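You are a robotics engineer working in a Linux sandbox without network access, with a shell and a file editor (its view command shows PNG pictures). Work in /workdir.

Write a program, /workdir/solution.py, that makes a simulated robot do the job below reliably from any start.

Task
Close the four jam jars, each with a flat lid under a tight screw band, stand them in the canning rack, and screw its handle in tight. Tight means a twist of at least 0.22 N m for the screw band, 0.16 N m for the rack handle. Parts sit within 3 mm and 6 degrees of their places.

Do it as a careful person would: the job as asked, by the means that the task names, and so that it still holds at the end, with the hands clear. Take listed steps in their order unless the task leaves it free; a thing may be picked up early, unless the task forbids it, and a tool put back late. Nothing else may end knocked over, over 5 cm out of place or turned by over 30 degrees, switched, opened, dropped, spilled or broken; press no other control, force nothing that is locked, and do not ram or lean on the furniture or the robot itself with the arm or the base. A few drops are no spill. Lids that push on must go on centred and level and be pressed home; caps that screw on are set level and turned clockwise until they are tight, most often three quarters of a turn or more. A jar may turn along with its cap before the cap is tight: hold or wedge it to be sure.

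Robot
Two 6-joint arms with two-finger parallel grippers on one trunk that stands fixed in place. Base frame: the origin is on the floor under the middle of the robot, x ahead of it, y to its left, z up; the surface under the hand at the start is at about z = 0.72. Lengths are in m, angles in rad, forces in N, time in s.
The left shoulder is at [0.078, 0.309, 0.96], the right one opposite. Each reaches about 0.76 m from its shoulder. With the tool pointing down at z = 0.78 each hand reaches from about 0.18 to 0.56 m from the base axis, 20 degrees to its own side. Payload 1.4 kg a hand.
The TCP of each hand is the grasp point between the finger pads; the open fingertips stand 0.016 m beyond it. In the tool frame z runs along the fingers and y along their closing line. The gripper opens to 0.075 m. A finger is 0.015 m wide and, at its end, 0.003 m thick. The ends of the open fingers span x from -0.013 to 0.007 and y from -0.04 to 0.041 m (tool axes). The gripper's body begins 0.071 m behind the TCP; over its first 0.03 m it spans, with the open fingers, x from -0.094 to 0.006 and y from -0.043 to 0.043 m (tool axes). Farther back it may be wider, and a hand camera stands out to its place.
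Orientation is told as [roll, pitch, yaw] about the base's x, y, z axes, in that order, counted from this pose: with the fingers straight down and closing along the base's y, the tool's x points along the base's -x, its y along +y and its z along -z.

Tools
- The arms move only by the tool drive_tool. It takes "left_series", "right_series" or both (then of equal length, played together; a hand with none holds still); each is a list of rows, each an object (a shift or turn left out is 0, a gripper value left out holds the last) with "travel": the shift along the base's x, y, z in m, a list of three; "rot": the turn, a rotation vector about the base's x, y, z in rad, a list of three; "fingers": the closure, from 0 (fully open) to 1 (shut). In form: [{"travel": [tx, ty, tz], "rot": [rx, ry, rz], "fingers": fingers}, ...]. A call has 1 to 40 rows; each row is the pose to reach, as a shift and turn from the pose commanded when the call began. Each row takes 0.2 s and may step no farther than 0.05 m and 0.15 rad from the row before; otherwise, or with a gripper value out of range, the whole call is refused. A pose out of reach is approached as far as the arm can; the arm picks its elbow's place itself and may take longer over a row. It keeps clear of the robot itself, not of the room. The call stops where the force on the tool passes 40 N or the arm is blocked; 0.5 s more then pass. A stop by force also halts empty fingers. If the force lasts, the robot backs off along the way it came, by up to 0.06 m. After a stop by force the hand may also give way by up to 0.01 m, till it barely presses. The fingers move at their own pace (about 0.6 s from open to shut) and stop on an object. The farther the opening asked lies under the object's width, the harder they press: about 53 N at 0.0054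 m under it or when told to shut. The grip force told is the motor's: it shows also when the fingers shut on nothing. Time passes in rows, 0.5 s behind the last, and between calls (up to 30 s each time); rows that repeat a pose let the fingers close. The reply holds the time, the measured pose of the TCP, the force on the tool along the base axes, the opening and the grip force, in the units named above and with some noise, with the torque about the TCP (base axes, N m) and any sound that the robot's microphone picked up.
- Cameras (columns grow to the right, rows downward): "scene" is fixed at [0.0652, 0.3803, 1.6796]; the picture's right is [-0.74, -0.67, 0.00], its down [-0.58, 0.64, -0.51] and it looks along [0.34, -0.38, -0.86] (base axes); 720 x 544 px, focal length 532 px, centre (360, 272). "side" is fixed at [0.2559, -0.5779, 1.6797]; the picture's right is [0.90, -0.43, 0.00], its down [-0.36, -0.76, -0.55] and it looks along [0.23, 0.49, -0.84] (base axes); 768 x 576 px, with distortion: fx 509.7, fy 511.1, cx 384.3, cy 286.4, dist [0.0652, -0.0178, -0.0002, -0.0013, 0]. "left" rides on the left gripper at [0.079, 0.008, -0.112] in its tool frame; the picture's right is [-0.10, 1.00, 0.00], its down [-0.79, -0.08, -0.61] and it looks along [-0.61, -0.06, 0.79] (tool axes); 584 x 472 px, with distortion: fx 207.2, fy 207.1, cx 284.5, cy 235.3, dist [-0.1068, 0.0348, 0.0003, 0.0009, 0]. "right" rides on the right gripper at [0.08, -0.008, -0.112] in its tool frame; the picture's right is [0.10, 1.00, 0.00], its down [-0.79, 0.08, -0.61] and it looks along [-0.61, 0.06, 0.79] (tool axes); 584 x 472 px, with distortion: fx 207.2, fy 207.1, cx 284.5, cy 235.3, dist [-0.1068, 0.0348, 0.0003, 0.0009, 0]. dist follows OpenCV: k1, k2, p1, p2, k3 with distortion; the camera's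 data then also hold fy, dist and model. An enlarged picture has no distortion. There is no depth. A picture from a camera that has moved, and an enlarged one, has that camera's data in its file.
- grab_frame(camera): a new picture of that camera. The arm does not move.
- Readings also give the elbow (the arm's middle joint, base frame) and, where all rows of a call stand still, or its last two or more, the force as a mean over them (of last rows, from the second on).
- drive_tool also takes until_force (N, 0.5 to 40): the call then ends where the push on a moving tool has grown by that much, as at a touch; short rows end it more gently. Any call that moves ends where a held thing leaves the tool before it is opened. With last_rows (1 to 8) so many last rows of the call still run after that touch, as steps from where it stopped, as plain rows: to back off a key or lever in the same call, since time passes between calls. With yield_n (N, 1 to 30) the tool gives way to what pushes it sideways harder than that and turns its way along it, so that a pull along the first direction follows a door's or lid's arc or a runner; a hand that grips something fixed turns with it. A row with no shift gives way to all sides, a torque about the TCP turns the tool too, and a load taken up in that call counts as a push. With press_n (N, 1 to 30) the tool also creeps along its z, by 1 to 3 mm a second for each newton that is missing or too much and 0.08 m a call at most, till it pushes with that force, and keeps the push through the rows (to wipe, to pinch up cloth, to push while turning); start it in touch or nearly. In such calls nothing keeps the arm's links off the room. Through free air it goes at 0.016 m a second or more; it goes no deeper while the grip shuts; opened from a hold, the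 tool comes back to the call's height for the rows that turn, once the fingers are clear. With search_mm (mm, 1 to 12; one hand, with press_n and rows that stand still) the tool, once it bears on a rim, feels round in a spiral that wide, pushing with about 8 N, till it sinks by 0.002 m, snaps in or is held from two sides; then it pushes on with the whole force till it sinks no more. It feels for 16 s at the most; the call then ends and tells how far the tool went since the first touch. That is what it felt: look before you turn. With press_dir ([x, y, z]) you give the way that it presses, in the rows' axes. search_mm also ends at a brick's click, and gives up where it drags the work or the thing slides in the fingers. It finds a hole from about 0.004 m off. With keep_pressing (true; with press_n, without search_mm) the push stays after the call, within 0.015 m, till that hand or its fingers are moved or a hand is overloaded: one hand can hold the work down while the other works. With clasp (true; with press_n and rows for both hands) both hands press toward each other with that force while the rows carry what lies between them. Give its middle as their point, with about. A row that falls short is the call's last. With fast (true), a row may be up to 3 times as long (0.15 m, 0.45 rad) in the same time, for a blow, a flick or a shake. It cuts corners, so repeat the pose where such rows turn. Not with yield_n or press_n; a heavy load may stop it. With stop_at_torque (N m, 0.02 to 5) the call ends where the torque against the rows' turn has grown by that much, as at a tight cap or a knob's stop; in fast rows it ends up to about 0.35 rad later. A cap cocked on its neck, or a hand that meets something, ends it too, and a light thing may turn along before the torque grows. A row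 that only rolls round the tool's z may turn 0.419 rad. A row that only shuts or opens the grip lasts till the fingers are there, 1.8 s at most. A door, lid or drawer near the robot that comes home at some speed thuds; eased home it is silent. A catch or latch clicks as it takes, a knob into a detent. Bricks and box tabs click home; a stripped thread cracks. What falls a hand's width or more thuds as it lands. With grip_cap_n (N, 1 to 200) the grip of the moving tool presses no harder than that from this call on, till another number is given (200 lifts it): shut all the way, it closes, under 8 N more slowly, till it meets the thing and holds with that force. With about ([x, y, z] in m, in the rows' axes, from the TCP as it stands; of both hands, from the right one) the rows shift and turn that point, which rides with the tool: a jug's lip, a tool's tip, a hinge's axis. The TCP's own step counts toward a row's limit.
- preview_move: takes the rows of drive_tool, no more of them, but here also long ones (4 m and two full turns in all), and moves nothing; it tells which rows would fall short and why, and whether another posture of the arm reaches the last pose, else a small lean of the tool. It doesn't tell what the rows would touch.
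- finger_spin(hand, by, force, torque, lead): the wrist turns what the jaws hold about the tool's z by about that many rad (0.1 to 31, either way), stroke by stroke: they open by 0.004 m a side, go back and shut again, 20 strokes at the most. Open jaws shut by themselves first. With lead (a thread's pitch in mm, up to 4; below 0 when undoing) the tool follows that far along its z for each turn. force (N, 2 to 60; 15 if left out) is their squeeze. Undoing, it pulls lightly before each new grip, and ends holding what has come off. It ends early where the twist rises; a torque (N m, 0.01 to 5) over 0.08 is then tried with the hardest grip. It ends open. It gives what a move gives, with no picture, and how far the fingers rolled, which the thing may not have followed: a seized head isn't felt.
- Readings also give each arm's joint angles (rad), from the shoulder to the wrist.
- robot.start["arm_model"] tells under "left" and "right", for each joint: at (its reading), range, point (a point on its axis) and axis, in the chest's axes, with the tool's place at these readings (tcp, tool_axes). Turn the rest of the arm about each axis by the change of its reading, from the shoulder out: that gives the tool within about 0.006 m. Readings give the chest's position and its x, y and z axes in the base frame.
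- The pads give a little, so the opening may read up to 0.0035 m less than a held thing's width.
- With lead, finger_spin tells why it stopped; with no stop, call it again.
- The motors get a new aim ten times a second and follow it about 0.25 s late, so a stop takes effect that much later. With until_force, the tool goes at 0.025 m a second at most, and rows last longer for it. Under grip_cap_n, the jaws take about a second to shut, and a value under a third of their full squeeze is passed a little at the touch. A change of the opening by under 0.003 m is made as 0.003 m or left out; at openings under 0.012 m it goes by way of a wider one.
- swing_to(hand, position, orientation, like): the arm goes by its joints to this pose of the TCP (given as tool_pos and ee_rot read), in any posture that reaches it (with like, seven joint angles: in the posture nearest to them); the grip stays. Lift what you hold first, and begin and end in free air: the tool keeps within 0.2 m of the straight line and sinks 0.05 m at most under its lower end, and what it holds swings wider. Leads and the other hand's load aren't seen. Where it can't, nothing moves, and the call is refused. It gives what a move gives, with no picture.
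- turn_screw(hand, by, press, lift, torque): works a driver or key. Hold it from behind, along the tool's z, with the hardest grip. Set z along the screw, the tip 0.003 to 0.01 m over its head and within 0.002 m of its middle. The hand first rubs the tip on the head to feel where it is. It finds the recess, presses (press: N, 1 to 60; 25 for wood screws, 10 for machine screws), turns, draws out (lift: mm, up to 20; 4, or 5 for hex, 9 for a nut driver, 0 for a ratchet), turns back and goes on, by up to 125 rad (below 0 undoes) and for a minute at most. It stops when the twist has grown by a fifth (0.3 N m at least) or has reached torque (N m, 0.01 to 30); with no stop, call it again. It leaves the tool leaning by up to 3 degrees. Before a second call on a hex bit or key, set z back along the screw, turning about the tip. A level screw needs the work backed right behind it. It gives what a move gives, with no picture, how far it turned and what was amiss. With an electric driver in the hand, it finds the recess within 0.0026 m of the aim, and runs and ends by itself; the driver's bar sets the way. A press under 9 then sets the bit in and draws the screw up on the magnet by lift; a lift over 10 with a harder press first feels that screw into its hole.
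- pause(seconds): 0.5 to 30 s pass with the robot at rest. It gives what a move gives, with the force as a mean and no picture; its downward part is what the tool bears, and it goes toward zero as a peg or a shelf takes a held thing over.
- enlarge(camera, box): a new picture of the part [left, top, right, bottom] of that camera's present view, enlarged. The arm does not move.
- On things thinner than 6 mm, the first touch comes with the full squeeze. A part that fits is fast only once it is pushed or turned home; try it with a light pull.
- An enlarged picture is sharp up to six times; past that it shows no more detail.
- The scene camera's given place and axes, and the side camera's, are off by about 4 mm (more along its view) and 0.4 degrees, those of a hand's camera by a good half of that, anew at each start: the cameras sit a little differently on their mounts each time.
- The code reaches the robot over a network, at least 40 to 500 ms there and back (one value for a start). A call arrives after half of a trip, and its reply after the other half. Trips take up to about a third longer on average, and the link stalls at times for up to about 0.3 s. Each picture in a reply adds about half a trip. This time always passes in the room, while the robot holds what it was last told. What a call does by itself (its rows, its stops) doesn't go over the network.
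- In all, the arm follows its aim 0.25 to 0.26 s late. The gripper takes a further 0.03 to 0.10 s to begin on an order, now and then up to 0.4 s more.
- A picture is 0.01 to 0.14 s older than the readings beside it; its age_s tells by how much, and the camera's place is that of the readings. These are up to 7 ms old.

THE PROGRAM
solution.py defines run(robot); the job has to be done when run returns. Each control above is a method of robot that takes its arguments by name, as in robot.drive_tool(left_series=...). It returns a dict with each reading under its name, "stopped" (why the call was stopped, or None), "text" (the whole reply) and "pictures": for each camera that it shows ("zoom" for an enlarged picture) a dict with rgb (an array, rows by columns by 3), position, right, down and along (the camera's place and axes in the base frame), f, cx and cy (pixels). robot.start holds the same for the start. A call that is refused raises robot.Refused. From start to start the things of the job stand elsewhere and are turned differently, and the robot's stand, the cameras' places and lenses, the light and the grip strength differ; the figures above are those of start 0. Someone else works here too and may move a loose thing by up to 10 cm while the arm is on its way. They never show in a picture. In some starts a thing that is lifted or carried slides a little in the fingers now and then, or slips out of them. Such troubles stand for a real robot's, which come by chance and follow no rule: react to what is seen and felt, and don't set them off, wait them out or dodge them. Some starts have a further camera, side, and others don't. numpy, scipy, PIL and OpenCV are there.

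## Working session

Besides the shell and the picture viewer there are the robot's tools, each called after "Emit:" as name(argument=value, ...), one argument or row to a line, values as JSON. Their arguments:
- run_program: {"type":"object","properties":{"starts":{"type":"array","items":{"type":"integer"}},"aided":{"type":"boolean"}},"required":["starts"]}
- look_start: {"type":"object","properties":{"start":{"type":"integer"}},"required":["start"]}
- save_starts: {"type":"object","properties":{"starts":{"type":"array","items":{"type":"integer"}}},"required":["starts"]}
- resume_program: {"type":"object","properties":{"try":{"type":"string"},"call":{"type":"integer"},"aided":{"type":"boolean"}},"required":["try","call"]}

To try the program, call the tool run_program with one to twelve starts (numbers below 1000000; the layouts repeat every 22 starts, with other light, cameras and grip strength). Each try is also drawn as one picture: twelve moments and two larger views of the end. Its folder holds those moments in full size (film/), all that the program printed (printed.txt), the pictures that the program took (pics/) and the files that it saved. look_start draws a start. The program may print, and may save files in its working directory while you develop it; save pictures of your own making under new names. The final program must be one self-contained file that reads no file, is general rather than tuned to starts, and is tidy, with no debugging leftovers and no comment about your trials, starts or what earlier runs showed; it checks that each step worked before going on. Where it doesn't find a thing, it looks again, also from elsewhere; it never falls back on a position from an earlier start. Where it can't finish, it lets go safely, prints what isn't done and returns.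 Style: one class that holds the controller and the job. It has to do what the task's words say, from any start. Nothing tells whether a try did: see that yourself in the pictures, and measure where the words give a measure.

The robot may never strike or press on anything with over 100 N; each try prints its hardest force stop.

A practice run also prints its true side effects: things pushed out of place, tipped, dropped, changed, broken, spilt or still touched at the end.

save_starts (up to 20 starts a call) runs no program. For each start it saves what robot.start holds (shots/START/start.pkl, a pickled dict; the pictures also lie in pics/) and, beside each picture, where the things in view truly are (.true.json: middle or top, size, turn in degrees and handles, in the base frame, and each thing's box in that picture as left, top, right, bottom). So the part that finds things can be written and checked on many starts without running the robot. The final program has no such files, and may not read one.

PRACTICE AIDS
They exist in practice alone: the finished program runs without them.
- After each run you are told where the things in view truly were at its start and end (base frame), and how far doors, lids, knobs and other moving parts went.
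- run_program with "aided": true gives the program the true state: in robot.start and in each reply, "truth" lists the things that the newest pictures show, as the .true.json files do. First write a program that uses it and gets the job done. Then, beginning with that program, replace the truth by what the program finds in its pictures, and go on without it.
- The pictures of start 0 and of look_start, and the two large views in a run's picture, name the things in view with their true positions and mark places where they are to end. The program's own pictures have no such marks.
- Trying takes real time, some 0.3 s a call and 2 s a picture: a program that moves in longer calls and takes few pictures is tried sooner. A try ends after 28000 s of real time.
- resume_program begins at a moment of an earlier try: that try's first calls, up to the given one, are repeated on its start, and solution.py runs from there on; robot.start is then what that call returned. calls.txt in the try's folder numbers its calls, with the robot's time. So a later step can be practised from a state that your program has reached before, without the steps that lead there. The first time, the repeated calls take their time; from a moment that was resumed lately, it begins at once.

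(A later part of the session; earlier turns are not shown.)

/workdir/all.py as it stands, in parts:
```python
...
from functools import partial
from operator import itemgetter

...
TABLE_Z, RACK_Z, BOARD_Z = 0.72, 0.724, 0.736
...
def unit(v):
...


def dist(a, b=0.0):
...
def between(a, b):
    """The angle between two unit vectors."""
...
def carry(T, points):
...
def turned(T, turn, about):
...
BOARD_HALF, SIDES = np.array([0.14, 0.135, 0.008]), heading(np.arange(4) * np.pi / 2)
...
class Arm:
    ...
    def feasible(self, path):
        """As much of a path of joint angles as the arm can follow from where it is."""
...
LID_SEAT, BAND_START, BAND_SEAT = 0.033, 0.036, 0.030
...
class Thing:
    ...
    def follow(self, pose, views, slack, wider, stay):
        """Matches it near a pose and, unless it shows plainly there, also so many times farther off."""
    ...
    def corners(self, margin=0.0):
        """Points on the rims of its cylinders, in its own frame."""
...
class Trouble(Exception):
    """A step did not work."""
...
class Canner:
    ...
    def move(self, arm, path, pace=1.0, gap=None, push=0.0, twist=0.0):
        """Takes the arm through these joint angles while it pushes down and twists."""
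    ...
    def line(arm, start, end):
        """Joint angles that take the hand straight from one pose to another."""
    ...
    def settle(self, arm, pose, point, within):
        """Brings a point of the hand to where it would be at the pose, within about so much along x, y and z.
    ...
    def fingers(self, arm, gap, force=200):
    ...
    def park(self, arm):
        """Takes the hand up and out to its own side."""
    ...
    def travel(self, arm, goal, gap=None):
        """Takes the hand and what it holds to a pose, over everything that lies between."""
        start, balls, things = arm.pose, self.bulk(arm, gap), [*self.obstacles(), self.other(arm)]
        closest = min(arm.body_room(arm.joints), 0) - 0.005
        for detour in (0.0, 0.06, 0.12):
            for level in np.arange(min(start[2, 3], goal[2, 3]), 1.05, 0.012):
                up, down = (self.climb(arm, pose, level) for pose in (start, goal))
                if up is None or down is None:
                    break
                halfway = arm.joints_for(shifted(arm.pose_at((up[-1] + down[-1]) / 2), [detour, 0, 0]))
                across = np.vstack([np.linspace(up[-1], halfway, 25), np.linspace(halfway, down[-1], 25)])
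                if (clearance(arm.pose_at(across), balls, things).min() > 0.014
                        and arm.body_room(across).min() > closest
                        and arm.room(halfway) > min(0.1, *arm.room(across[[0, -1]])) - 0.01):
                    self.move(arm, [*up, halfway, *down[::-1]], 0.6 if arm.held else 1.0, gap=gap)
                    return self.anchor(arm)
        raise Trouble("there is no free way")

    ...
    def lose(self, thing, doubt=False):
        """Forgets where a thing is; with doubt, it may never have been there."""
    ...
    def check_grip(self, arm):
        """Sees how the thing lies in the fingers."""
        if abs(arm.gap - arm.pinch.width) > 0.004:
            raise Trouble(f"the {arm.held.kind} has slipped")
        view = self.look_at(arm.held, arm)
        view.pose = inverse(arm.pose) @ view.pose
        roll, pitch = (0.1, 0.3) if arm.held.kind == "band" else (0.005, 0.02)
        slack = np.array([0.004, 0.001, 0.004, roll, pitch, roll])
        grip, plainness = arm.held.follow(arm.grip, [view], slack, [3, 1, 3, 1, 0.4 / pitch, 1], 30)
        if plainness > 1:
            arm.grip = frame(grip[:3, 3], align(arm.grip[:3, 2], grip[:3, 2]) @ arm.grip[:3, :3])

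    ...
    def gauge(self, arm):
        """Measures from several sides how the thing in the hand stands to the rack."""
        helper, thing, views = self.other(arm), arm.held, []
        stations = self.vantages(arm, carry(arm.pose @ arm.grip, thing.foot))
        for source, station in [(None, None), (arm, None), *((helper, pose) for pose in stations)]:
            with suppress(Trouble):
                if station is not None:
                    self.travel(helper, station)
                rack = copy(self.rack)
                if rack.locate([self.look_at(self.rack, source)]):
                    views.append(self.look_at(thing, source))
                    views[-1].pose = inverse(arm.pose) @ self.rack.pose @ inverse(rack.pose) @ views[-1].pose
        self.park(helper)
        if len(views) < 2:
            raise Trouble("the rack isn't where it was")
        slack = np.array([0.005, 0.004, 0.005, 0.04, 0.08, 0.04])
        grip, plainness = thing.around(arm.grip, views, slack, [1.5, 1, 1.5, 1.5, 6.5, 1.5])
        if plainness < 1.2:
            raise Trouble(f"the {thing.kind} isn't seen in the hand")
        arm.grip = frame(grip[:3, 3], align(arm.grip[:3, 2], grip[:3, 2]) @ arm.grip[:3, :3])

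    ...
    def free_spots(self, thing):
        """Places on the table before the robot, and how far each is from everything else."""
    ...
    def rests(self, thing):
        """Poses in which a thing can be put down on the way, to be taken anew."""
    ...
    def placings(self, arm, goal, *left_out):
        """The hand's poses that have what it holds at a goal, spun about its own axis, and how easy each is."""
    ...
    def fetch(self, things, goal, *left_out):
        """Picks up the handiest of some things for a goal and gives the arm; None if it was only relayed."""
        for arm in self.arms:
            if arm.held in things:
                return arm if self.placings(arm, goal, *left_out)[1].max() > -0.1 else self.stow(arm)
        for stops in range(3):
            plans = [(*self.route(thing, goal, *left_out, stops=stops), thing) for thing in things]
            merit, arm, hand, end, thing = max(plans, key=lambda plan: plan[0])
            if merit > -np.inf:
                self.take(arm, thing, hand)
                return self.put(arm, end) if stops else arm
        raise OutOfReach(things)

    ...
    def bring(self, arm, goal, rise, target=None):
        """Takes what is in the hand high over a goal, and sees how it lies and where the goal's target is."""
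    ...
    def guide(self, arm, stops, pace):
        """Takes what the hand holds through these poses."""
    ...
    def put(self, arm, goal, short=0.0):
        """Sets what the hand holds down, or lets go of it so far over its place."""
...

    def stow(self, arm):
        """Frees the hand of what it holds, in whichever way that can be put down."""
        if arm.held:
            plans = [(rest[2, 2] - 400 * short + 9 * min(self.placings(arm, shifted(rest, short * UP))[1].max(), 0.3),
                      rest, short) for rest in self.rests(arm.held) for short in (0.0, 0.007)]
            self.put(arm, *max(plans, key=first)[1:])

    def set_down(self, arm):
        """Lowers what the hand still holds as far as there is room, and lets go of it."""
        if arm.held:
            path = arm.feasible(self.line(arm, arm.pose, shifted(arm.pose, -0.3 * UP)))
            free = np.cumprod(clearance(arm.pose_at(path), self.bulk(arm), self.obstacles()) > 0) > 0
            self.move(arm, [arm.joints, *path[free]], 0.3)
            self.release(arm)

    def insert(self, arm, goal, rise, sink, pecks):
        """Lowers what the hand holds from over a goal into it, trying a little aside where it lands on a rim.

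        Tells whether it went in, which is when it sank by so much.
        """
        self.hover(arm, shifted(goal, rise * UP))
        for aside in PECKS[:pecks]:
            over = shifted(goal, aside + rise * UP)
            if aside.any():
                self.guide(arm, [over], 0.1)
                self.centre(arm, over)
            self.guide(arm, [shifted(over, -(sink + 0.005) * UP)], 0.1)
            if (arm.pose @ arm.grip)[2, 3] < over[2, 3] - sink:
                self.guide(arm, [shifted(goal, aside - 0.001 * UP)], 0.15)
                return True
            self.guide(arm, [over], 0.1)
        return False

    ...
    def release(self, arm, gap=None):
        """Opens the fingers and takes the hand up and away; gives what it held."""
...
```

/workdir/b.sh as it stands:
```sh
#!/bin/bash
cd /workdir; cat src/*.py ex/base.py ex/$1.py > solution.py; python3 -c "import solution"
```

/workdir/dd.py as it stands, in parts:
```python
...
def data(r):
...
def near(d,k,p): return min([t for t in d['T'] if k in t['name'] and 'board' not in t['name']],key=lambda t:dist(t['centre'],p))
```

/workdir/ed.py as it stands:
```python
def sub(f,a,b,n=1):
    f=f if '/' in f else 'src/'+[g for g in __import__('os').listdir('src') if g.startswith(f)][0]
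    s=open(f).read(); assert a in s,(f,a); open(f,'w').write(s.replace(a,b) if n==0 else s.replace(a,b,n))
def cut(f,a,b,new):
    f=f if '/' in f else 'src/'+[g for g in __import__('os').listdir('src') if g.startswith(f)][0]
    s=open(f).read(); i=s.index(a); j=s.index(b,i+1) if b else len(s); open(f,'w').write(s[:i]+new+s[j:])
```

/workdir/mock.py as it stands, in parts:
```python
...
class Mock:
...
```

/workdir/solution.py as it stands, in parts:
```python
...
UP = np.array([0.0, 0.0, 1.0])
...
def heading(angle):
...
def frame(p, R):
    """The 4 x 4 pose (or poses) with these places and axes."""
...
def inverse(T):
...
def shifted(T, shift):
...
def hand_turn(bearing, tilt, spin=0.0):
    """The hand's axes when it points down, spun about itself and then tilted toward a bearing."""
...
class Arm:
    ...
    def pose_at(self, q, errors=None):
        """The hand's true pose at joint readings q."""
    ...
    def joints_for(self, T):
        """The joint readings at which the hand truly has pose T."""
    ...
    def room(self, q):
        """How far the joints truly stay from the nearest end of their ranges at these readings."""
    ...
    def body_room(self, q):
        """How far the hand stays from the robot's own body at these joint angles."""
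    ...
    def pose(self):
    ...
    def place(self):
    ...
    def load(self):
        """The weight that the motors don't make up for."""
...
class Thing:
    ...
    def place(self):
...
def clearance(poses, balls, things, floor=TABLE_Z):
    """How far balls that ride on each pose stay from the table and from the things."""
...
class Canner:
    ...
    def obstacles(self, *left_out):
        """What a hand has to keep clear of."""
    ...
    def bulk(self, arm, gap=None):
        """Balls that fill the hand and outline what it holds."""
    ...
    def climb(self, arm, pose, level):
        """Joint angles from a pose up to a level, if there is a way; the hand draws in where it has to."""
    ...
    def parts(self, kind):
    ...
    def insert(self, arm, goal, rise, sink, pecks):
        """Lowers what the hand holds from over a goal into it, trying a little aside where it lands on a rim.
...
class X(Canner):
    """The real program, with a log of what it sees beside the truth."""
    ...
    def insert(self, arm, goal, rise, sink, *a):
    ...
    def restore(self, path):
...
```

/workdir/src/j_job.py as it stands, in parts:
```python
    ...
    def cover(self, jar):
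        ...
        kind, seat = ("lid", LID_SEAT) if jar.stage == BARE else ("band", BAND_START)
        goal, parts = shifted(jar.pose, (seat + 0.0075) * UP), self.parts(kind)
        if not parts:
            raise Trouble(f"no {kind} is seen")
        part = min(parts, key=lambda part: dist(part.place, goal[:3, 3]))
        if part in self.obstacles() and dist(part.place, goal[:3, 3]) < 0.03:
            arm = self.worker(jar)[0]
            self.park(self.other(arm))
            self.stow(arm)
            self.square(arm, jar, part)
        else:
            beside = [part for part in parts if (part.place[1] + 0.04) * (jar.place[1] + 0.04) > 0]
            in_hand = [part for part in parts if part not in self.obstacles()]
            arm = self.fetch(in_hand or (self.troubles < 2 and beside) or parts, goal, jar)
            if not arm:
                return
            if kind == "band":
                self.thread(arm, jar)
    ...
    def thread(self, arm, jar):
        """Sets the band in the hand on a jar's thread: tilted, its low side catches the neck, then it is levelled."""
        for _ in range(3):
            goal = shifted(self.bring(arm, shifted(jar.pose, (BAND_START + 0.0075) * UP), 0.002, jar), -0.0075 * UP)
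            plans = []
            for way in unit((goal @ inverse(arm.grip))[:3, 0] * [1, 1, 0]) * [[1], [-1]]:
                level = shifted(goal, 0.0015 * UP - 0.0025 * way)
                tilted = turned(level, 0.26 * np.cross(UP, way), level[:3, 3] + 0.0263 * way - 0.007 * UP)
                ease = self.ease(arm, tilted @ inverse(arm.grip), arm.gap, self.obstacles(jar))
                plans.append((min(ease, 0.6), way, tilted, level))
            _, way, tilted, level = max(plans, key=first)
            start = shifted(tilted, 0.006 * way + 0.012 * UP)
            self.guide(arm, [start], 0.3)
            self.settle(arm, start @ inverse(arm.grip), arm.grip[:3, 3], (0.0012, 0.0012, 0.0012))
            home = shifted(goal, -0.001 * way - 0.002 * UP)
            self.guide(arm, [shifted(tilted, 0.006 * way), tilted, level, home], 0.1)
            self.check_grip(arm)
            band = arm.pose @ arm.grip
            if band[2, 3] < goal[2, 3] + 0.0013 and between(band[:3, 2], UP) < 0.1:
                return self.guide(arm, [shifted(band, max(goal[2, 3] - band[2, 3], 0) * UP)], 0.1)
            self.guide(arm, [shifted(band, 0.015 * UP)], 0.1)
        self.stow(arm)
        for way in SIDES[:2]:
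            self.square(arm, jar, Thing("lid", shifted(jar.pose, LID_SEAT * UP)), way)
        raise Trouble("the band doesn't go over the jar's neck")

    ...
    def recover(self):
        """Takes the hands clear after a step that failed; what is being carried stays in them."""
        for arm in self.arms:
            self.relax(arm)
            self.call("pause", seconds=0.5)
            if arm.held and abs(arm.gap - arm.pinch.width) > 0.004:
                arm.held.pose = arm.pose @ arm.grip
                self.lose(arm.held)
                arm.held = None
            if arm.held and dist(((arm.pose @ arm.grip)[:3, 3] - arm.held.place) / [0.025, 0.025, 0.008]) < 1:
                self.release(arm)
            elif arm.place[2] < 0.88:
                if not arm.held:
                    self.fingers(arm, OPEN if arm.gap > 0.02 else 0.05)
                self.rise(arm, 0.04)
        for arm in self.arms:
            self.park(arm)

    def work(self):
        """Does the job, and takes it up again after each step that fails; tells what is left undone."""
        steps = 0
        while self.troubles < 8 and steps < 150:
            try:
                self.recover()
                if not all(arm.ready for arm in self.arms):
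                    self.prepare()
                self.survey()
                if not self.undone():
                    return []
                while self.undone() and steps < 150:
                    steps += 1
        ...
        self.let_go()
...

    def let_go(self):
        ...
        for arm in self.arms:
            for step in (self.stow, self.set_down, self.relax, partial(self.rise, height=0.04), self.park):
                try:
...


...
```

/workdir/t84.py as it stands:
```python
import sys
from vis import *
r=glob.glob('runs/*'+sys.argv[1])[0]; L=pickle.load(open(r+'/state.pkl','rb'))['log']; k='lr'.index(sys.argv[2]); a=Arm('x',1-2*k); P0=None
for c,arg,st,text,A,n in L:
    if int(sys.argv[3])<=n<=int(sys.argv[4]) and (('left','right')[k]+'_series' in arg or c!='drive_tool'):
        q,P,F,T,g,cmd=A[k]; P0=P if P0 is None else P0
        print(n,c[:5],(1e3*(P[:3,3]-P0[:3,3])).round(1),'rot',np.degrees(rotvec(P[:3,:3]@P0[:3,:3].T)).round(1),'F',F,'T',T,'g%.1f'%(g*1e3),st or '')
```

View /workdir/v/a.png

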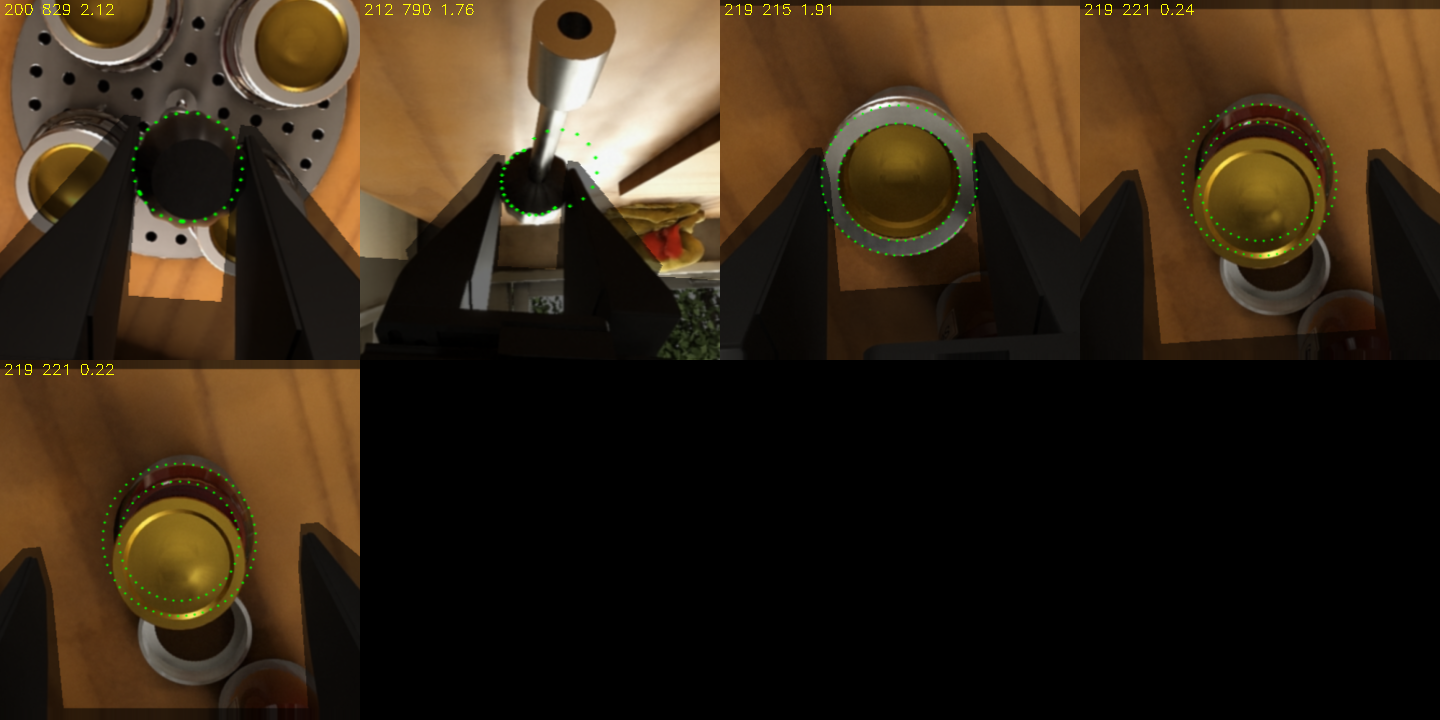

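```bash
cd /workdir && export OMP_NUM_THREADS=1; cat > t90.py <<'E'
import sys,pickle,os,numpy as np
sys.path.insert(0,'/workdir'); import mock as MK
from solution import *
np.set_printoptions(precision=3,suppress=True,linewidth=170)
def state(run,ck,call):
    os.chdir('/tmp'); x=X(MK.Mock(0)) if not os.chdir('/workdir') else 0
    x.restore('/workdir/runs/%s/ck_%04d.pkl'%(run,ck))
    L=pickle.load(open('/workdir/runs/%s/state.pkl'%run,'rb'))['log']; e=[e for e in L if e[5]<=call][-1]
    for a,s in zip(x.arms,e[4]): a.joints,a.gap,a.command=s[0],s[4],s[5]
    D=[d for d in pickle.load(open('/workdir/runs/%s/data.pkl'%run,'rb')) if d['call']<=call and d['tag']=='held']
    return x,D[-1]
if __name__=='__main__':
    x,d=state('038_start200',818,841); l,r=x.arms
    r.held=x.parts('handle')[0]; r.grip=inverse(d['tool'])@d['found']; r.pinch=r.held.pinch
    print(l.place,l.joints,l.room(l.joints),l.body_room(l.joints),r.place,r.pose[:3,2])
    balls=x.bulk(l); print('start clear',clearance(l.pose[None],balls,[r]),clearance(l.pose[None],balls,x.obstacles()))
    bearing=1.2; rest=frame(l.shoulder+0.27*heading(bearing)-0.01*UP,hand_turn(bearing,0.))
    for detour in (0,.06,.12):
      for level in np.arange(min(l.place[2],rest[2,3]),1.05,.024):
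        up,down=(x.climb(l,p,level) for p in (l.pose,rest))
        if up is None or down is None: print(level,'none',up is None,down is None); break
        halfway=l.joints_for(shifted(l.pose_at((up[-1]+down[-1])/2),[detour,0,0])); across=np.vstack([np.linspace(up[-1],halfway,25),np.linspace(halfway,down[-1],25)])
        c=clearance(l.pose_at(across),balls,[r]); print(detour,round(level,3),c.min().round(3),c.argmin(),clearance(l.pose_at(across),balls,x.obstacles()).min().round(3),l.body_room(across).min().round(3),l.room(halfway).round(2))
E
python3 t90.py; python3 t84.py 038_start219 l 209 221; cat runs/038_start200/printed.txt | head -20
```

```text
[ 0.39  -0.066  0.933] [0.969 0.528 1.391 0.7   2.126 1.005] 0.43268955783894614 0.0630823791248019 [ 0.497 -0.078  0.892] [-0.121  0.357 -0.926]
start clear [0.043] [0.193]
0 0.933 -0.009 3 0.181 0.062 0.55
0 0.957 -0.009 4 0.199 0.063 0.49
0 0.981 -0.002 4 0.238 0.063 0.39
0 1.005 0.008 4 0.262 0.063 0.29
1.0286151234564809 none False True
0.06 0.933 -0.017 4 0.18 0.062 0.43
0.06 0.957 -0.015 4 0.198 0.063 0.37
0.06 0.981 -0.011 4 0.238 0.063 0.27
0.06 1.005 -0.0 4 0.262 0.063 0.15
1.0286151234564809 none False True
0.12 0.933 -0.027 4 0.183 0.062 0.15
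0.12 0.957 -0.016 5 0.2 0.063 -0.02
0.12 0.981 -0.016 5 0.234 0.063 -0.24
0.12 1.005 -0.007 4 0.251 0.063 -0.24
1.0286151234564809 none False True
211 drive [0. 0. 0.] rot [0. 0. 0.] F [ 1.4 -0.8 -0.4] T [ 0.04 -0.01  0.  ] g55.8 
212 drive [-1.5 -1.5 -2. ] rot [ 0.   0.5 -0.3] F [-1.4  0.3  0.1] T [ 0.02  0.02 -0.02] g55.8 
213 drive [ 1.  -2.8 -1.2] rot [-0.1  0.3 -0.3] F [-0.6  1.1  0.8] T [ 0.01 -0.02  0.02] g55.8 
214 drive [ -1.9  -9.7 -19.3] rot [13.9 -3.4 -0.1] F [-0.2  0.5  3.7] T [-0.1   0.04 -0.02] g55.8 
216 drive [ -2.3  -9.1 -19.1] rot [14.1 -3.3 -0.1] F [-0.7 -0.5  2.8] T [-0.06 -0.03  0.03] g55.8 
217 drive [ -3.2  -8.4 -20.4] rot [14.3 -3.  -0.1] F [-0.1  0.3  1.6] T [-0.02 -0.02  0.  ] g69.8 
218 drive [-2.8 -8.8 14.4] rot [14.4 -3.  -0.2] F [ 0.5 -0.5 -0.6] T [-0.01 -0.03  0.  ] g69.8 
220 drive [-2.9 -9.1 39. ] rot [14.4 -3.  -0.2] F [-0.2 -1.  -0.2] T [-0.01 -0.01  0.  ] g69.8 
LEFT ["the handle isn't screwed in tight"] calls 860 cpu 276 troubles 12 398 stopped in row 5 (left hand): the held thing left  ; 734 stopped in row 11 (right hand): the held thing lef ; 800 the jar isn't where it should be ; 841 there is no free way 
```

```bash
cd /workdir && export OMP_NUM_THREADS=1; cat > t91.py <<'E'
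from sh import *
R=[]
for r in sorted(glob.glob('runs/03[358]_*')):
    D=data(r[5:])
    for p,d in zip(D,D[1:]):
        if d['tag']=='held' and d['kind']=='band' and p['tag']=='sight' and p['kind']=='jar':
            b=near(d,'band',d['found'][:3,3]); j=near(d,'jar',p['found'][:3,3]); l=near(p,'lid',p['found'][:3,3]+[0,0,.033]); j0=near(p,'jar',p['found'][:3,3])
            if not(b and j and l): continue
            e=(d['found']-p['found'])[:3,3]*1e3; t=np.subtract(b['centre'],j['centre'])*1e3; g=(d['guess']-p['found'])[:3,3]*1e3
            R.append((int(r[-3:]),d['end'],e[2],g[2],(d['found'][2,3]-.753)*1e3,(p['found'][2,3]-.753)*1e3,t[2],np.hypot(*t[:2]),b['tilt'],np.degrees(between(d['found'][:3,2],UP)),1e3*dist(l['centre'][:2],j0['centre'][:2]),1e3*dist(j['centre'][:2],j0['centre'][:2])))
R=np.array(R); np.set_printoptions(precision=1,suppress=True,linewidth=170); pickle.dump(R,open('thr.pkl','wb'))
ok=R[:,6]<37.5
print('cols: start call est guess abs jarz true off tilt esttilt lidoff jarmoved')
print(ok.sum(),'ok mean',R[ok].mean(0)[2:],'\n sd',R[ok].std(0)[2:],'\n max',R[ok].max(0)[2:],'\n min',R[ok].min(0)[2:]); print(R[~ok]); print(np.sort(R[ok,2])[-15:],np.sort(R[ok,4])[-15:]); print(np.histogram(R[ok,10],[0,.5,1.2,1.8,2.5,4])[0])
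E
python3 t91.py
```

```text
cols: start call est guess abs jarz true off tilt esttilt lidoff jarmoved
138 ok mean [34.7 35.2 34.9  0.2 36.3  0.4  0.6  0.7  0.9  2. ] 
 sd [0.5 0.5 0.9 0.7 0.5 0.5 0.6 0.4 0.6 1.2] 
 max [36.2 36.8 36.9  1.6 37.   1.4  3.   2.6  2.2  6. ] 
 min [33.  33.5 30.9 -3.1 36.   0.   0.   0.1  0.   0. ]
[[154.  277.   37.1  36.9  37.5   0.4  40.    4.5   0.    1.3   1.    0. ]
 [160.  172.   38.1  38.4  39.2   1.1  40.    4.2   0.    0.7   1.4   0. ]
 [160.  180.   38.1  38.6  40.6   2.6  42.    5.8   0.    0.8   4.2   0. ]
 [164.  264.   37.5  37.6  38.1   0.6  40.    1.4   0.    0.5   1.4   0. ]
 [177.  258.   41.3  39.4  43.8   2.5  44.    3.2   5.    0.3   1.4   0. ]
 [177.  266.   39.4  39.4  41.8   2.4  42.    2.8   4.    0.5   1.    0. ]
 [177.  274.   39.   39.5  41.4   2.4  42.    4.5   4.    0.8   1.4   1. ]
 [177.  283.   39.   39.2  42.5   3.5  43.    8.9   4.    1.6   5.4   0. ]
 [177.  297.   39.9  39.8  42.9   3.   43.    9.5   4.    1.5   6.1   1. ]
 [177.  305.   39.4  39.5  42.7   3.3  43.    7.6   3.    0.5   4.    1. ]
 [177.  313.   38.8  38.8  41.9   3.1  42.    7.6   4.    0.6   5.    0. ]
 [177.  321.   39.1  39.   42.4   3.3  42.    8.9   4.    1.    7.1   0. ]
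 [177.  337.   39.   39.3  42.2   3.2  42.   11.2   4.    0.8   7.3   0. ]
 [177.  345.   39.3  39.2  42.5   3.2  43.   11.2   3.    1.1   9.2   0. ]
 [177.  352.   39.   39.3  42.5   3.5  43.   10.3   3.    0.5   9.5   0. ]
 [177.  360.   40.   40.4  40.8   0.8  41.    8.5   3.    1.3   7.1   1. ]
 [177.  375.   38.   38.4  41.1   3.1  41.    9.8   3.    1.4   8.9   1. ]
 [177.  386.   39.2  39.5  42.5   3.3  43.   12.5   3.    1.5   9.5   0. ]
 [177.  394.   39.2  39.5  42.1   2.9  42.    9.8   3.    1.5   9.2   0. ]
 [177.  404.   39.   39.4  42.6   3.5  43.   12.1   3.    1.5   8.1   0. ]
 [177.  422.   39.3  39.7  42.6   3.2  43.   11.7   3.    0.8   9.2   0. ]
 [177.  431.   40.   40.2  41.3   1.2  41.   10.3   3.    1.5   7.3   0. ]
 [177.  443.   39.3  39.4  42.7   3.4  43.   13.4   3.    1.   10.4   0. ]
 [177.  451.   39.3  39.7  43.    3.6  43.   14.3   3.    1.8  11.4   0. ]
 [177.  467.   38.9  39.   42.3   3.4  42.    9.5   3.    0.8   8.1   0. ]
 [177.  475.   38.7  39.   42.2   3.5  42.   10.8   3.    1.2   8.1   0. ]
 [177.  484.   39.6  39.7  42.9   3.3  43.   12.6   3.    1.8   9.2   0. ]
 [177.  492.   38.1  38.4  41.3   3.2  42.   11.4   3.    0.4   9.1   0. ]
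 [177.  507.   39.3  39.6  43.    3.7  43.   13.6   3.    1.9  12.2   0. ]
 [177.  515.   37.9  38.3  41.5   3.6  41.    6.3   3.    0.3   6.1   0. ]
 [177.  525.   39.3  39.7  42.7   3.4  43.    8.9   2.    1.7   7.1   0. ]
 [177.  533.   37.7  38.1  40.9   3.2  41.    5.    2.    0.1   4.5   0. ]
 [177.  549.   39.1  39.5  42.6   3.5  43.    9.4   3.    1.8   6.7   0. ]
 [177.  557.   41.2  41.4  42.7   1.5  43.    7.8   3.    1.6   5.4   0. ]
 [177.  565.   38.7  38.8  42.2   3.5  42.    8.1   3.    0.7   4.5   0. ]
 [177.  573.   41.1  41.1  42.4   1.3  42.    8.9   3.    1.5   6.3   0. ]
 [199.  461.   39.7  40.7  40.1   0.3  42.    4.1   3.    0.6   1.4   0. ]
 [219.  215.   37.3  37.5  38.8   1.5  39.    2.    1.    3.3   2.    0. ]
 [219.  286.   35.2  35.4  39.8   4.6  40.    5.    0.    0.5   7.2   0. ]]
[35.3 35.3 35.3 35.4 35.4 35.4 35.5 35.5 35.5 35.7 35.7 35.7 35.8 35.9 36.2] [35.8 35.8 35.8 35.9 35.9 35.9 36.  36.  36.1 36.1 36.2 36.2 36.2 36.5 36.9]
[38 65 23 12  0]
```

```bash
cd /workdir && export OMP_NUM_THREADS=1; python3 -c "
import pickle,numpy as np
R=pickle.load(open('thr.pkl','rb')); ok=R[:,6]<37.5; m=(R[:,2]+R[:,4])/2; print(m[ok].mean(),m[ok].std(),np.sort(m[ok])[-6:].round(1),np.sort(m[~ok])[:6].round(1))"
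f(){ echo == $1; awk -v a=$2 -v b=$3 '$1>=a && $1<=b' runs/038_start$1/log.txt | cut -c1-170; }; f 215 270 330; f 199 750 800; f 210 135 185; f 206 205 230; grep -h holds runs/038_*/log.txt | tr '\n' ';'; grep -h gauge runs/038_*/log.txt | cut -c1-120
```

```text
34.792983934374014 0.605950071663466 [35.7 35.8 35.8 35.8 35.9 36.5] [37.3 37.5 37.8 38.  38.7 39.3]
== 215
270    sight jar 2 1.8 v1 moved -0.4 -1.2 0.0 cap 34.8 err -0.5 0.8 -0.1 | lid 0.0 1.0 33.0 | band 0.0 0.0 36.0
272    grasp right jar [ 0.288 -0.302  0.753] gap 55.6 lean 0 to axis -0
275    turn 188 False tilt 0 0.9 T -0.01
282    sight jar 2 1.8 v1 moved 0.0 -0.2 0.0 cap 32.5 err 0.3 -0.3 0.0 | lid -1.0 0.0 33.0 | band 0.0 0.0 34.0
284    grasp right jar [ 0.285 -0.301  0.753] gap 55.3 lean 0 to axis -0
287    turn 188 False tilt 1 0.8 T 0.07
291 !! the hand fell short of its pose @screw_on/regrip/take/travel
300 survey 3 views 0s missing [0, 0, 0, 0]
300 step 727.3 [0, 2, 0, 0]
303    sight jar 2 1.8 v1 moved 0.4 0.1 0.0 cap 29.8 err 0.2 0.4 0.0 | lid 1.0 1.0 33.0 | band 0.0 0.0 31.0
307    grasp right jar [ 0.283 -0.299  0.753] gap 55.3 lean 0 to axis -0
310    turn 171 False tilt 0 0.8 T 0.06
317    sight jar 2 1.9 v1 moved -0.1 -0.2 0.0 cap 28.4 err -0.3 0.2 0.0 | lid 0.0 0.0 33.0 | band 0.0 0.0 30.0
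319    grasp right jar [ 0.284 -0.3    0.753] gap 55.4 lean 0 to axis -0
322    grip jar 2 1.6 slid -1.2 -0.1 0.6 0.2deg err 0.6 0.5 0.8 tilt 25/24 | lid -8.0 -11.0 30.0 t24 | band -7.0 -9.0 27.0 t24
327    strain -0deg 0.43 -0.31
== 199
751    insert 36.7 33.0 33.0 36.3 33.0 31.4 33.1 35.8 31.9 33.7 33.9 22.2 -0.1
754    sight jar 2 1.7 v1 moved -0.4 0.1 -0.0 cap 30.4 err 0.5 -0.8 -1.0 | lid 0.0 -1.0 33.0 | band 0.0 0.0 30.0
754 step 1742.2 [3, 3, 3, 3]
754 !! no handle is within reach @mount/fetch
771 survey 5 views 6s missing [0, 0, 0, 0]
771     new handle  [ 0.654 -0.452  0.748] err -0.3 0.2 -0.9 tilt 84/84
771 step 1775.8 [3, 3, 3, 3]
771 !! no handle is within reach @mount/fetch
784 survey 5 views 6s missing [0, 0, 0, 0]
784     new handle  [ 0.654 -0.452  0.749] err 0.0 0.2 -0.4 tilt 84/84
784 step 1802.9 [3, 3, 3, 3]
787    sight handle  2.3 v1 moved -0.2 0.2 0.4  err -0.2 0.4 0.0 tilt 83/84
794    grasp right handle [ 0.654 -0.452  0.749] gap 31.1 lean 34 to axis -112
798    grip handle  1.7 slid -1.5 -0.2 -0.2 0.7deg err -0.1 -0.0 -0.3 tilt 84/85
== 210
138    sight jar  1.6 v1 moved -0.5 -0.2 -0.1  err 1.8 2.4 -0.1
138 step 394.6 [0, 0, 0, 0]
145    sight jar  0.6 v2 moved 0.0 0.0 0.0  err 48.3 -45.1 0.0
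145 !! the jar isn't where it should be @bench/fetch/take/sight/sight
162 survey 5 views 4s missing [0, 0, 0, 0]
162     new jar  [ 0.618 -0.405  0.769] err -1.1 0.7 0.0
162 step 450.1 [0, 0, 0, 0]
165    sight jar  1.9 v1 moved -1.1 0.1 -0.7  err -2.2 0.8 -0.7
169    grasp right jar [ 0.617 -0.404  0.768] gap 54.8 lean 30 to axis 30
172    grip jar  1.7 slid -0.3 -0.4 0.4 0.1deg err 0.4 0.4 0.1 tilt 1/1
177    sight jar  1.8 v1 moved -1.0 -0.1 0.3  err 0.4 0.9 0.3
177 step 488.8 [0, 0, 0, 0]
182    sight jar  1.7 v1 moved -1.1 -0.2 0.4  err -0.6 -0.4 0.4
== 206
206    sight lid  2.4 v1 moved -1.3 0.9 -0.4  err 0.1 1.4 -1.5 | jar -1.0 0.0 -33.0
206 step 489.6 [0, 0, 1, 0]
209    sight band  1.8 v1 moved 4.6 -3.1 -7.6  err 8.0 0.7 -1.9 tilt 60/21
214    sight band  1.5 v2 moved 1.6 -1.5 -0.4  err 9.6 -0.8 -2.4 tilt 78/21
214 !! the band isn't where it was @cover/fetch/take
839    holds True rise 2.2 F -7.2;821    holds True rise 2.4 F -9.8;753    holds True rise 3.0 F -5.9;791    holds True rise 3.3 F -6.6;732    holds True rise 4.0 F -8.3;841    holds True rise 3.2 F -6.1;771    holds True rise 0.9 F -8.8;745    holds True rise 3.0 F -6.0;858    holds True rise 3.7 F -7.2;830    gauge v8 2.1 foot -2.2 -5.2 73.6 moved 0.1 -2.2 -0.2 tilt 4.4/4 relerr -0.1 0.6 -2.1
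841    gauge v8 1.9 foot 7.1 -28.9 76.8 moved 0.0 0.0 0.0 tilt 18.5/2 relerr 4.2 -10.4 2.4
841 !! there is no free way @mount/gauge/gauge/park/travel
812    gauge v7 1.7 foot -2.2 -3.7 75.9 moved -0.1 -1.6 -0.0 tilt 2.0/1 relerr -1.9 1.0 -2.1
742    gauge v8 1.5 foot 3.3 -2.1 68.5 moved 3.0 -2.0 -4.2 tilt 2.0/2 relerr -1.0 0.2 -0.7
773    gauge v8 2.0 foot -0.3 -1.1 73.7 moved 4.4 -9.5 -2.9 tilt 1.2/1 relerr 0.7 -0.8 -1.9
725    gauge v6 2.1 foot -1.7 0.3 73.6 moved 0.5 1.4 0.2 tilt 1.1/1 relerr 0.7 -0.6 -0.9
833    gauge v6 1.4 foot -2.8 1.7 74.2 moved -0.6 0.9 1.2 tilt 0.5/0 relerr -1.4 -1.2 -3.0
761    gauge v8 2.3 foot -1.9 0.7 69.6 moved 0.1 0.9 -4.2 tilt 1.4/1 relerr -1.0 -0.0 -3.3
736    gauge v7 2.0 foot -0.3 2.7 72.5 moved 0.2 6.8 3.3 tilt 4.8/5 relerr -1.2 -0.2 -2.3
841    gauge v7 1.7 foot -2.2 -2.3 73.4 moved -0.5 -3.8 1.4 tilt 6.0/5 relerr -0.2 -0.2 -2.0
```

```bash
cd /workdir && python3 - <<'E'
from ed import *
# A
sub('h_see','''        """Sees how the thing lies in the fingers."""''','''        """Sees how the thing lies in the fingers; the handle's lean doesn't show from the hand that holds it."""''')
sub('h_see','''        roll, pitch = (0.1, 0.3) if arm.held.kind == "band" else (0.005, 0.02)
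        slack = np.array([0.004, 0.001, 0.004, roll, pitch, roll])
        grip, plainness = arm.held.follow(arm.grip, [view], slack, [3, 1, 3, 1, 0.4 / pitch, 1], 30)
''','''        roll, pitch, wider = {"band": (0.1, 0.3, 1), "handle": (0.005, 0.02, 1)}.get(arm.held.kind, (0.005, 0.02, 20))
        slack = np.array([0.004, 0.001, 0.004, roll, pitch, roll])
        grip, plainness = arm.held.follow(arm.grip, [view], slack, [3, 1, 3, 1, wider, 1], 30)
''')
# B
sub('h_plan','''        for detour in (0.0, 0.06, 0.12):
''','''        for margin, detour in product((0.014, 0.004), (0.0, 0.06, -0.06, 0.12, -0.12)):
''')
sub('h_plan','things).min() > 0.014','things).min() > margin')
sub('a_geom','from operator','from itertools import product\nfrom operator')
sub('j_job','''        for arm in self.arms:
            self.park(arm)

    def work''','''        with suppress(Trouble):
            self.park(self.arms[0])
        for arm in self.arms[::-1]:
            self.park(arm)

    def work''')
# C
cut('i_pick','''    def stow(self, arm):''','''    def insert(''','''    def stow(self, arm):
        """Frees the hand of what it holds, in whichever way that can be put down."""
        if not arm.held:
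            return
        plans = [(self.placings(arm, shifted(rest, short * UP))[1].max(), rest, short)
                 for rest in self.rests(arm.held) for short in (0.0, 0.007)]
        plans = [(9 * min(ease, 0.3) + rest[2, 2] - 400 * short, rest, short) for ease, rest, short in plans
                 if ease > -0.1]
        if plans and self.troubles < 5:
            return self.put(arm, *max(plans, key=first)[1:])
        raise Trouble(f"the {self.set_down(arm).kind} had to be laid down as it came")

    def set_down(self, arm):
        """Lowers what the hand holds onto a free spot, however it then lies, and lets go of it."""
        places, free = self.free_spots(arm.held)
        spot = places[np.argmax(np.minimum(free, 0.1) - 0.2 * np.linalg.norm(places - arm.shoulder, axis=1))]
        self.travel(arm, frame(spot + 0.87 * UP, hand_turn(arm.bearing(spot), 0.0)))
        path = arm.feasible(self.line(arm, arm.pose, shifted(arm.pose, -0.15 * UP)))
        free = np.cumprod(clearance(arm.pose_at(path), self.bulk(arm), self.obstacles()) > 0) > 0
        self.move(arm, [arm.joints, *path[free]], 0.3)
        thing = self.release(arm)
        self.lose(thing)
        return thing

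''')
sub('j_job','''(self.stow, self.set_down, self.relax, partial''','''(self.stow, self.stow, self.relax, partial''')
sub('i_pick','''        self.check_grip(arm)
        if not target:
            return goal
''','''        planned = arm.grip
        self.check_grip(arm)
        if between(planned[:3, 2], arm.grip[:3, 2]) > 0.2:
            raise Trouble(f"the {arm.held.kind} has turned in the fingers")
        if not target:
            return goal
''')
# D
cut('j_job','''        for _ in range(3):
            goal = shifted(self.bring(arm, shifted(jar.pose, (BAND_START''','''        self.stow(arm)
        for way in SIDES''','''        goal = shifted(self.bring(arm, shifted(jar.pose, (BAND_START + 0.0075) * UP), 0.002, jar), -0.0075 * UP)
        plans = []
        for way in unit((goal @ inverse(arm.grip))[:3, 0] * [1, 1, 0]) * [[1], [-1]]:
            level = shifted(goal, 0.0015 * UP - 0.0025 * way)
            tilted = turned(level, 0.26 * np.cross(UP, way), level[:3, 3] + 0.0263 * way - 0.007 * UP)
            ease = self.ease(arm, tilted @ inverse(arm.grip), arm.gap, self.obstacles(jar))
            plans.append((min(ease, 0.6), way, tilted, level))
        _, way, tilted, level = max(plans, key=first)
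        start, home = shifted(tilted, 0.006 * way + 0.012 * UP), shifted(goal, -0.001 * way - 0.002 * UP)
        self.guide(arm, [start], 0.3)
        self.settle(arm, start @ inverse(arm.grip), arm.grip[:3, 3], (0.0012, 0.0012, 0.0012))
        self.guide(arm, [shifted(tilted, 0.006 * way), tilted, level, home], 0.1)
        self.check_grip(arm)
        band = arm.pose @ arm.grip
        seat = np.mean([goal[2, 3], TABLE_Z + 0.033 + BAND_START])
        if band[2, 3] < seat + 0.0008 and between(band[:3, 2], UP) < 0.1:
            return self.guide(arm, [shifted(band, max(goal[2, 3] - band[2, 3], 0) * UP)], 0.1)
        self.guide(arm, [shifted(band, 0.015 * UP)], 0.1)
''')
sub('j_job','''then it is levelled."""
        goal''','''then it is levelled.

        Where it doesn't sink onto the thread, it is put aside and the lid is centred anew.
        """
        goal''')
sub('j_job','steps < 150','steps < 70',0)
E
grep -n "def let_go" -A12 src/j_job.py
```

```text
282:    def let_go(self):
283-        """Puts down what the hands still hold and takes them clear."""
284-        for arm in self.arms:
285-            for step in (self.stow, self.stow, self.relax, partial(self.rise, height=0.04), self.park):
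286-                try:
287-                    step(arm)
288-                except (Trouble, self.robot.Refused) as trouble:
289-                    print("While letting go:", trouble)
290-
291-
292-def run(robot):
293-    undone = Canner(robot).work()
294-    print("Not done: " + "; ".join(undone) if undone else "Done.")
```

```bash
cd /workdir && export OMP_NUM_THREADS=1; python3 - <<'E'
from ed import *
cut('j_job','''        for arm in self.arms:
            for step in (self.stow, self.stow''','''                try:''','''        self.troubles = 0
        for arm in self.arms:
            for step in (self.relax, self.stow, self.set_down, partial(self.rise, height=0.04), self.park):
''')
sub('i_pick','''        raise Trouble(f"the {self.set_down(arm).kind} had to be laid down as it came")
''','''        self.set_down(arm)
        raise Trouble("a thing had to be laid down as it came")
''')
sub('i_pick','''and lets go of it."""
        places, free''','''and lets go of it."""
        if not arm.held:
            return
        places, free''')
sub('i_pick','''        thing = self.release(arm)
        self.lose(thing)
        return thing
''','''        self.lose(self.release(arm))
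''')
E
./b.sh go; python3 lint.py; cat > t92.py <<'E'
from t90 import *
x,d=state('038_start200',818,841); l,r=x.arms
r.held=x.parts('handle')[0]; r.grip=inverse(d['tool'])@d['found']; r.pinch=r.held.pinch
def mv(arm,path,*a,**k): arm.joints=arm.command=path[-1]; print('move',arm.name,arm.place, 'lowest',arm.held and carry(arm.pose@arm.grip,arm.held.corners())[:,2].min())
x.move=mv; x.anchor=lambda a:None; x.fingers=lambda *a:None
x.park(l); x.set_down(r)
x,d=state('038_start212',781,798); l,r=x.arms
r.held=x.parts('handle')[0]; r.grip=inverse(d['tool'])@d['found']; r.pinch=r.held.pinch
x.move=mv; x.anchor=lambda a:None; x.fingers=lambda *a:None
try: x.stow(r)
except Trouble as e: print(e)
E
python3 t92.py; timeout 500 python3 mock.py 2 5 8 14 21 2>&1 | tail -12
```

```text
once: []
2052 lines
move left [0.158 0.551 0.95 ] lowest None
move right [ 0.29  -0.299  0.87 ] lowest 0.7912521052063678
move right [ 0.29  -0.299  0.805] lowest 0.7258281593417656
move right [ 0.29  -0.298  0.84 ] lowest None
move right [ 0.29  -0.299  0.87 ] lowest 0.8368103252021826
move right [ 0.29  -0.298  0.758] lowest 0.7244661059754316
move right [ 0.29  -0.298  0.793] lowest None
a thing had to be laid down as it came
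r [(101, 34, '62/43'), (173, 34, '55/41')] stroke 20 == mock 2 [] calls 524 clock 1197 cpu 12
r [(108, 32, '60/40'), (178, 32, '60/42')] stroke 20 == mock 5 [] calls 516 clock 1196 cpu 12
r [(170, 34, '56/44'), (87, 34, '60/42')] stroke 20 == mock 8 [] calls 504 clock 1150 cpu 9
r [(78, 32, '63/42'), (161, 37, '50/43')] stroke 20 == mock 14 [] calls 534 clock 1236 cpu 14
r [(76, 35, '59/42'), (154, 31, '59/40')] stroke 20 == mock 21 [] calls 522 clock 1205 cpu 12
```

```bash
cd /workdir && export OMP_NUM_THREADS=1; python3 - <<'E'
from ed import *
sub('i_pick','''                return arm if self.placings(arm, goal, *left_out)[1].max() > -0.1 else self.stow(arm)
''','''                suits = self.troubles < 3 and self.placings(arm, goal, *left_out)[1].max() > -0.1
                return arm if suits else self.stow(arm)
''')
E
./b.sh go; python3 mock.py 0 | tail -1
```

```text
r [(167, 32, '56/43'), (90, 34, '62/46')] stroke 20 == mock 0 [] calls 526 clock 1197 cpu 11
```

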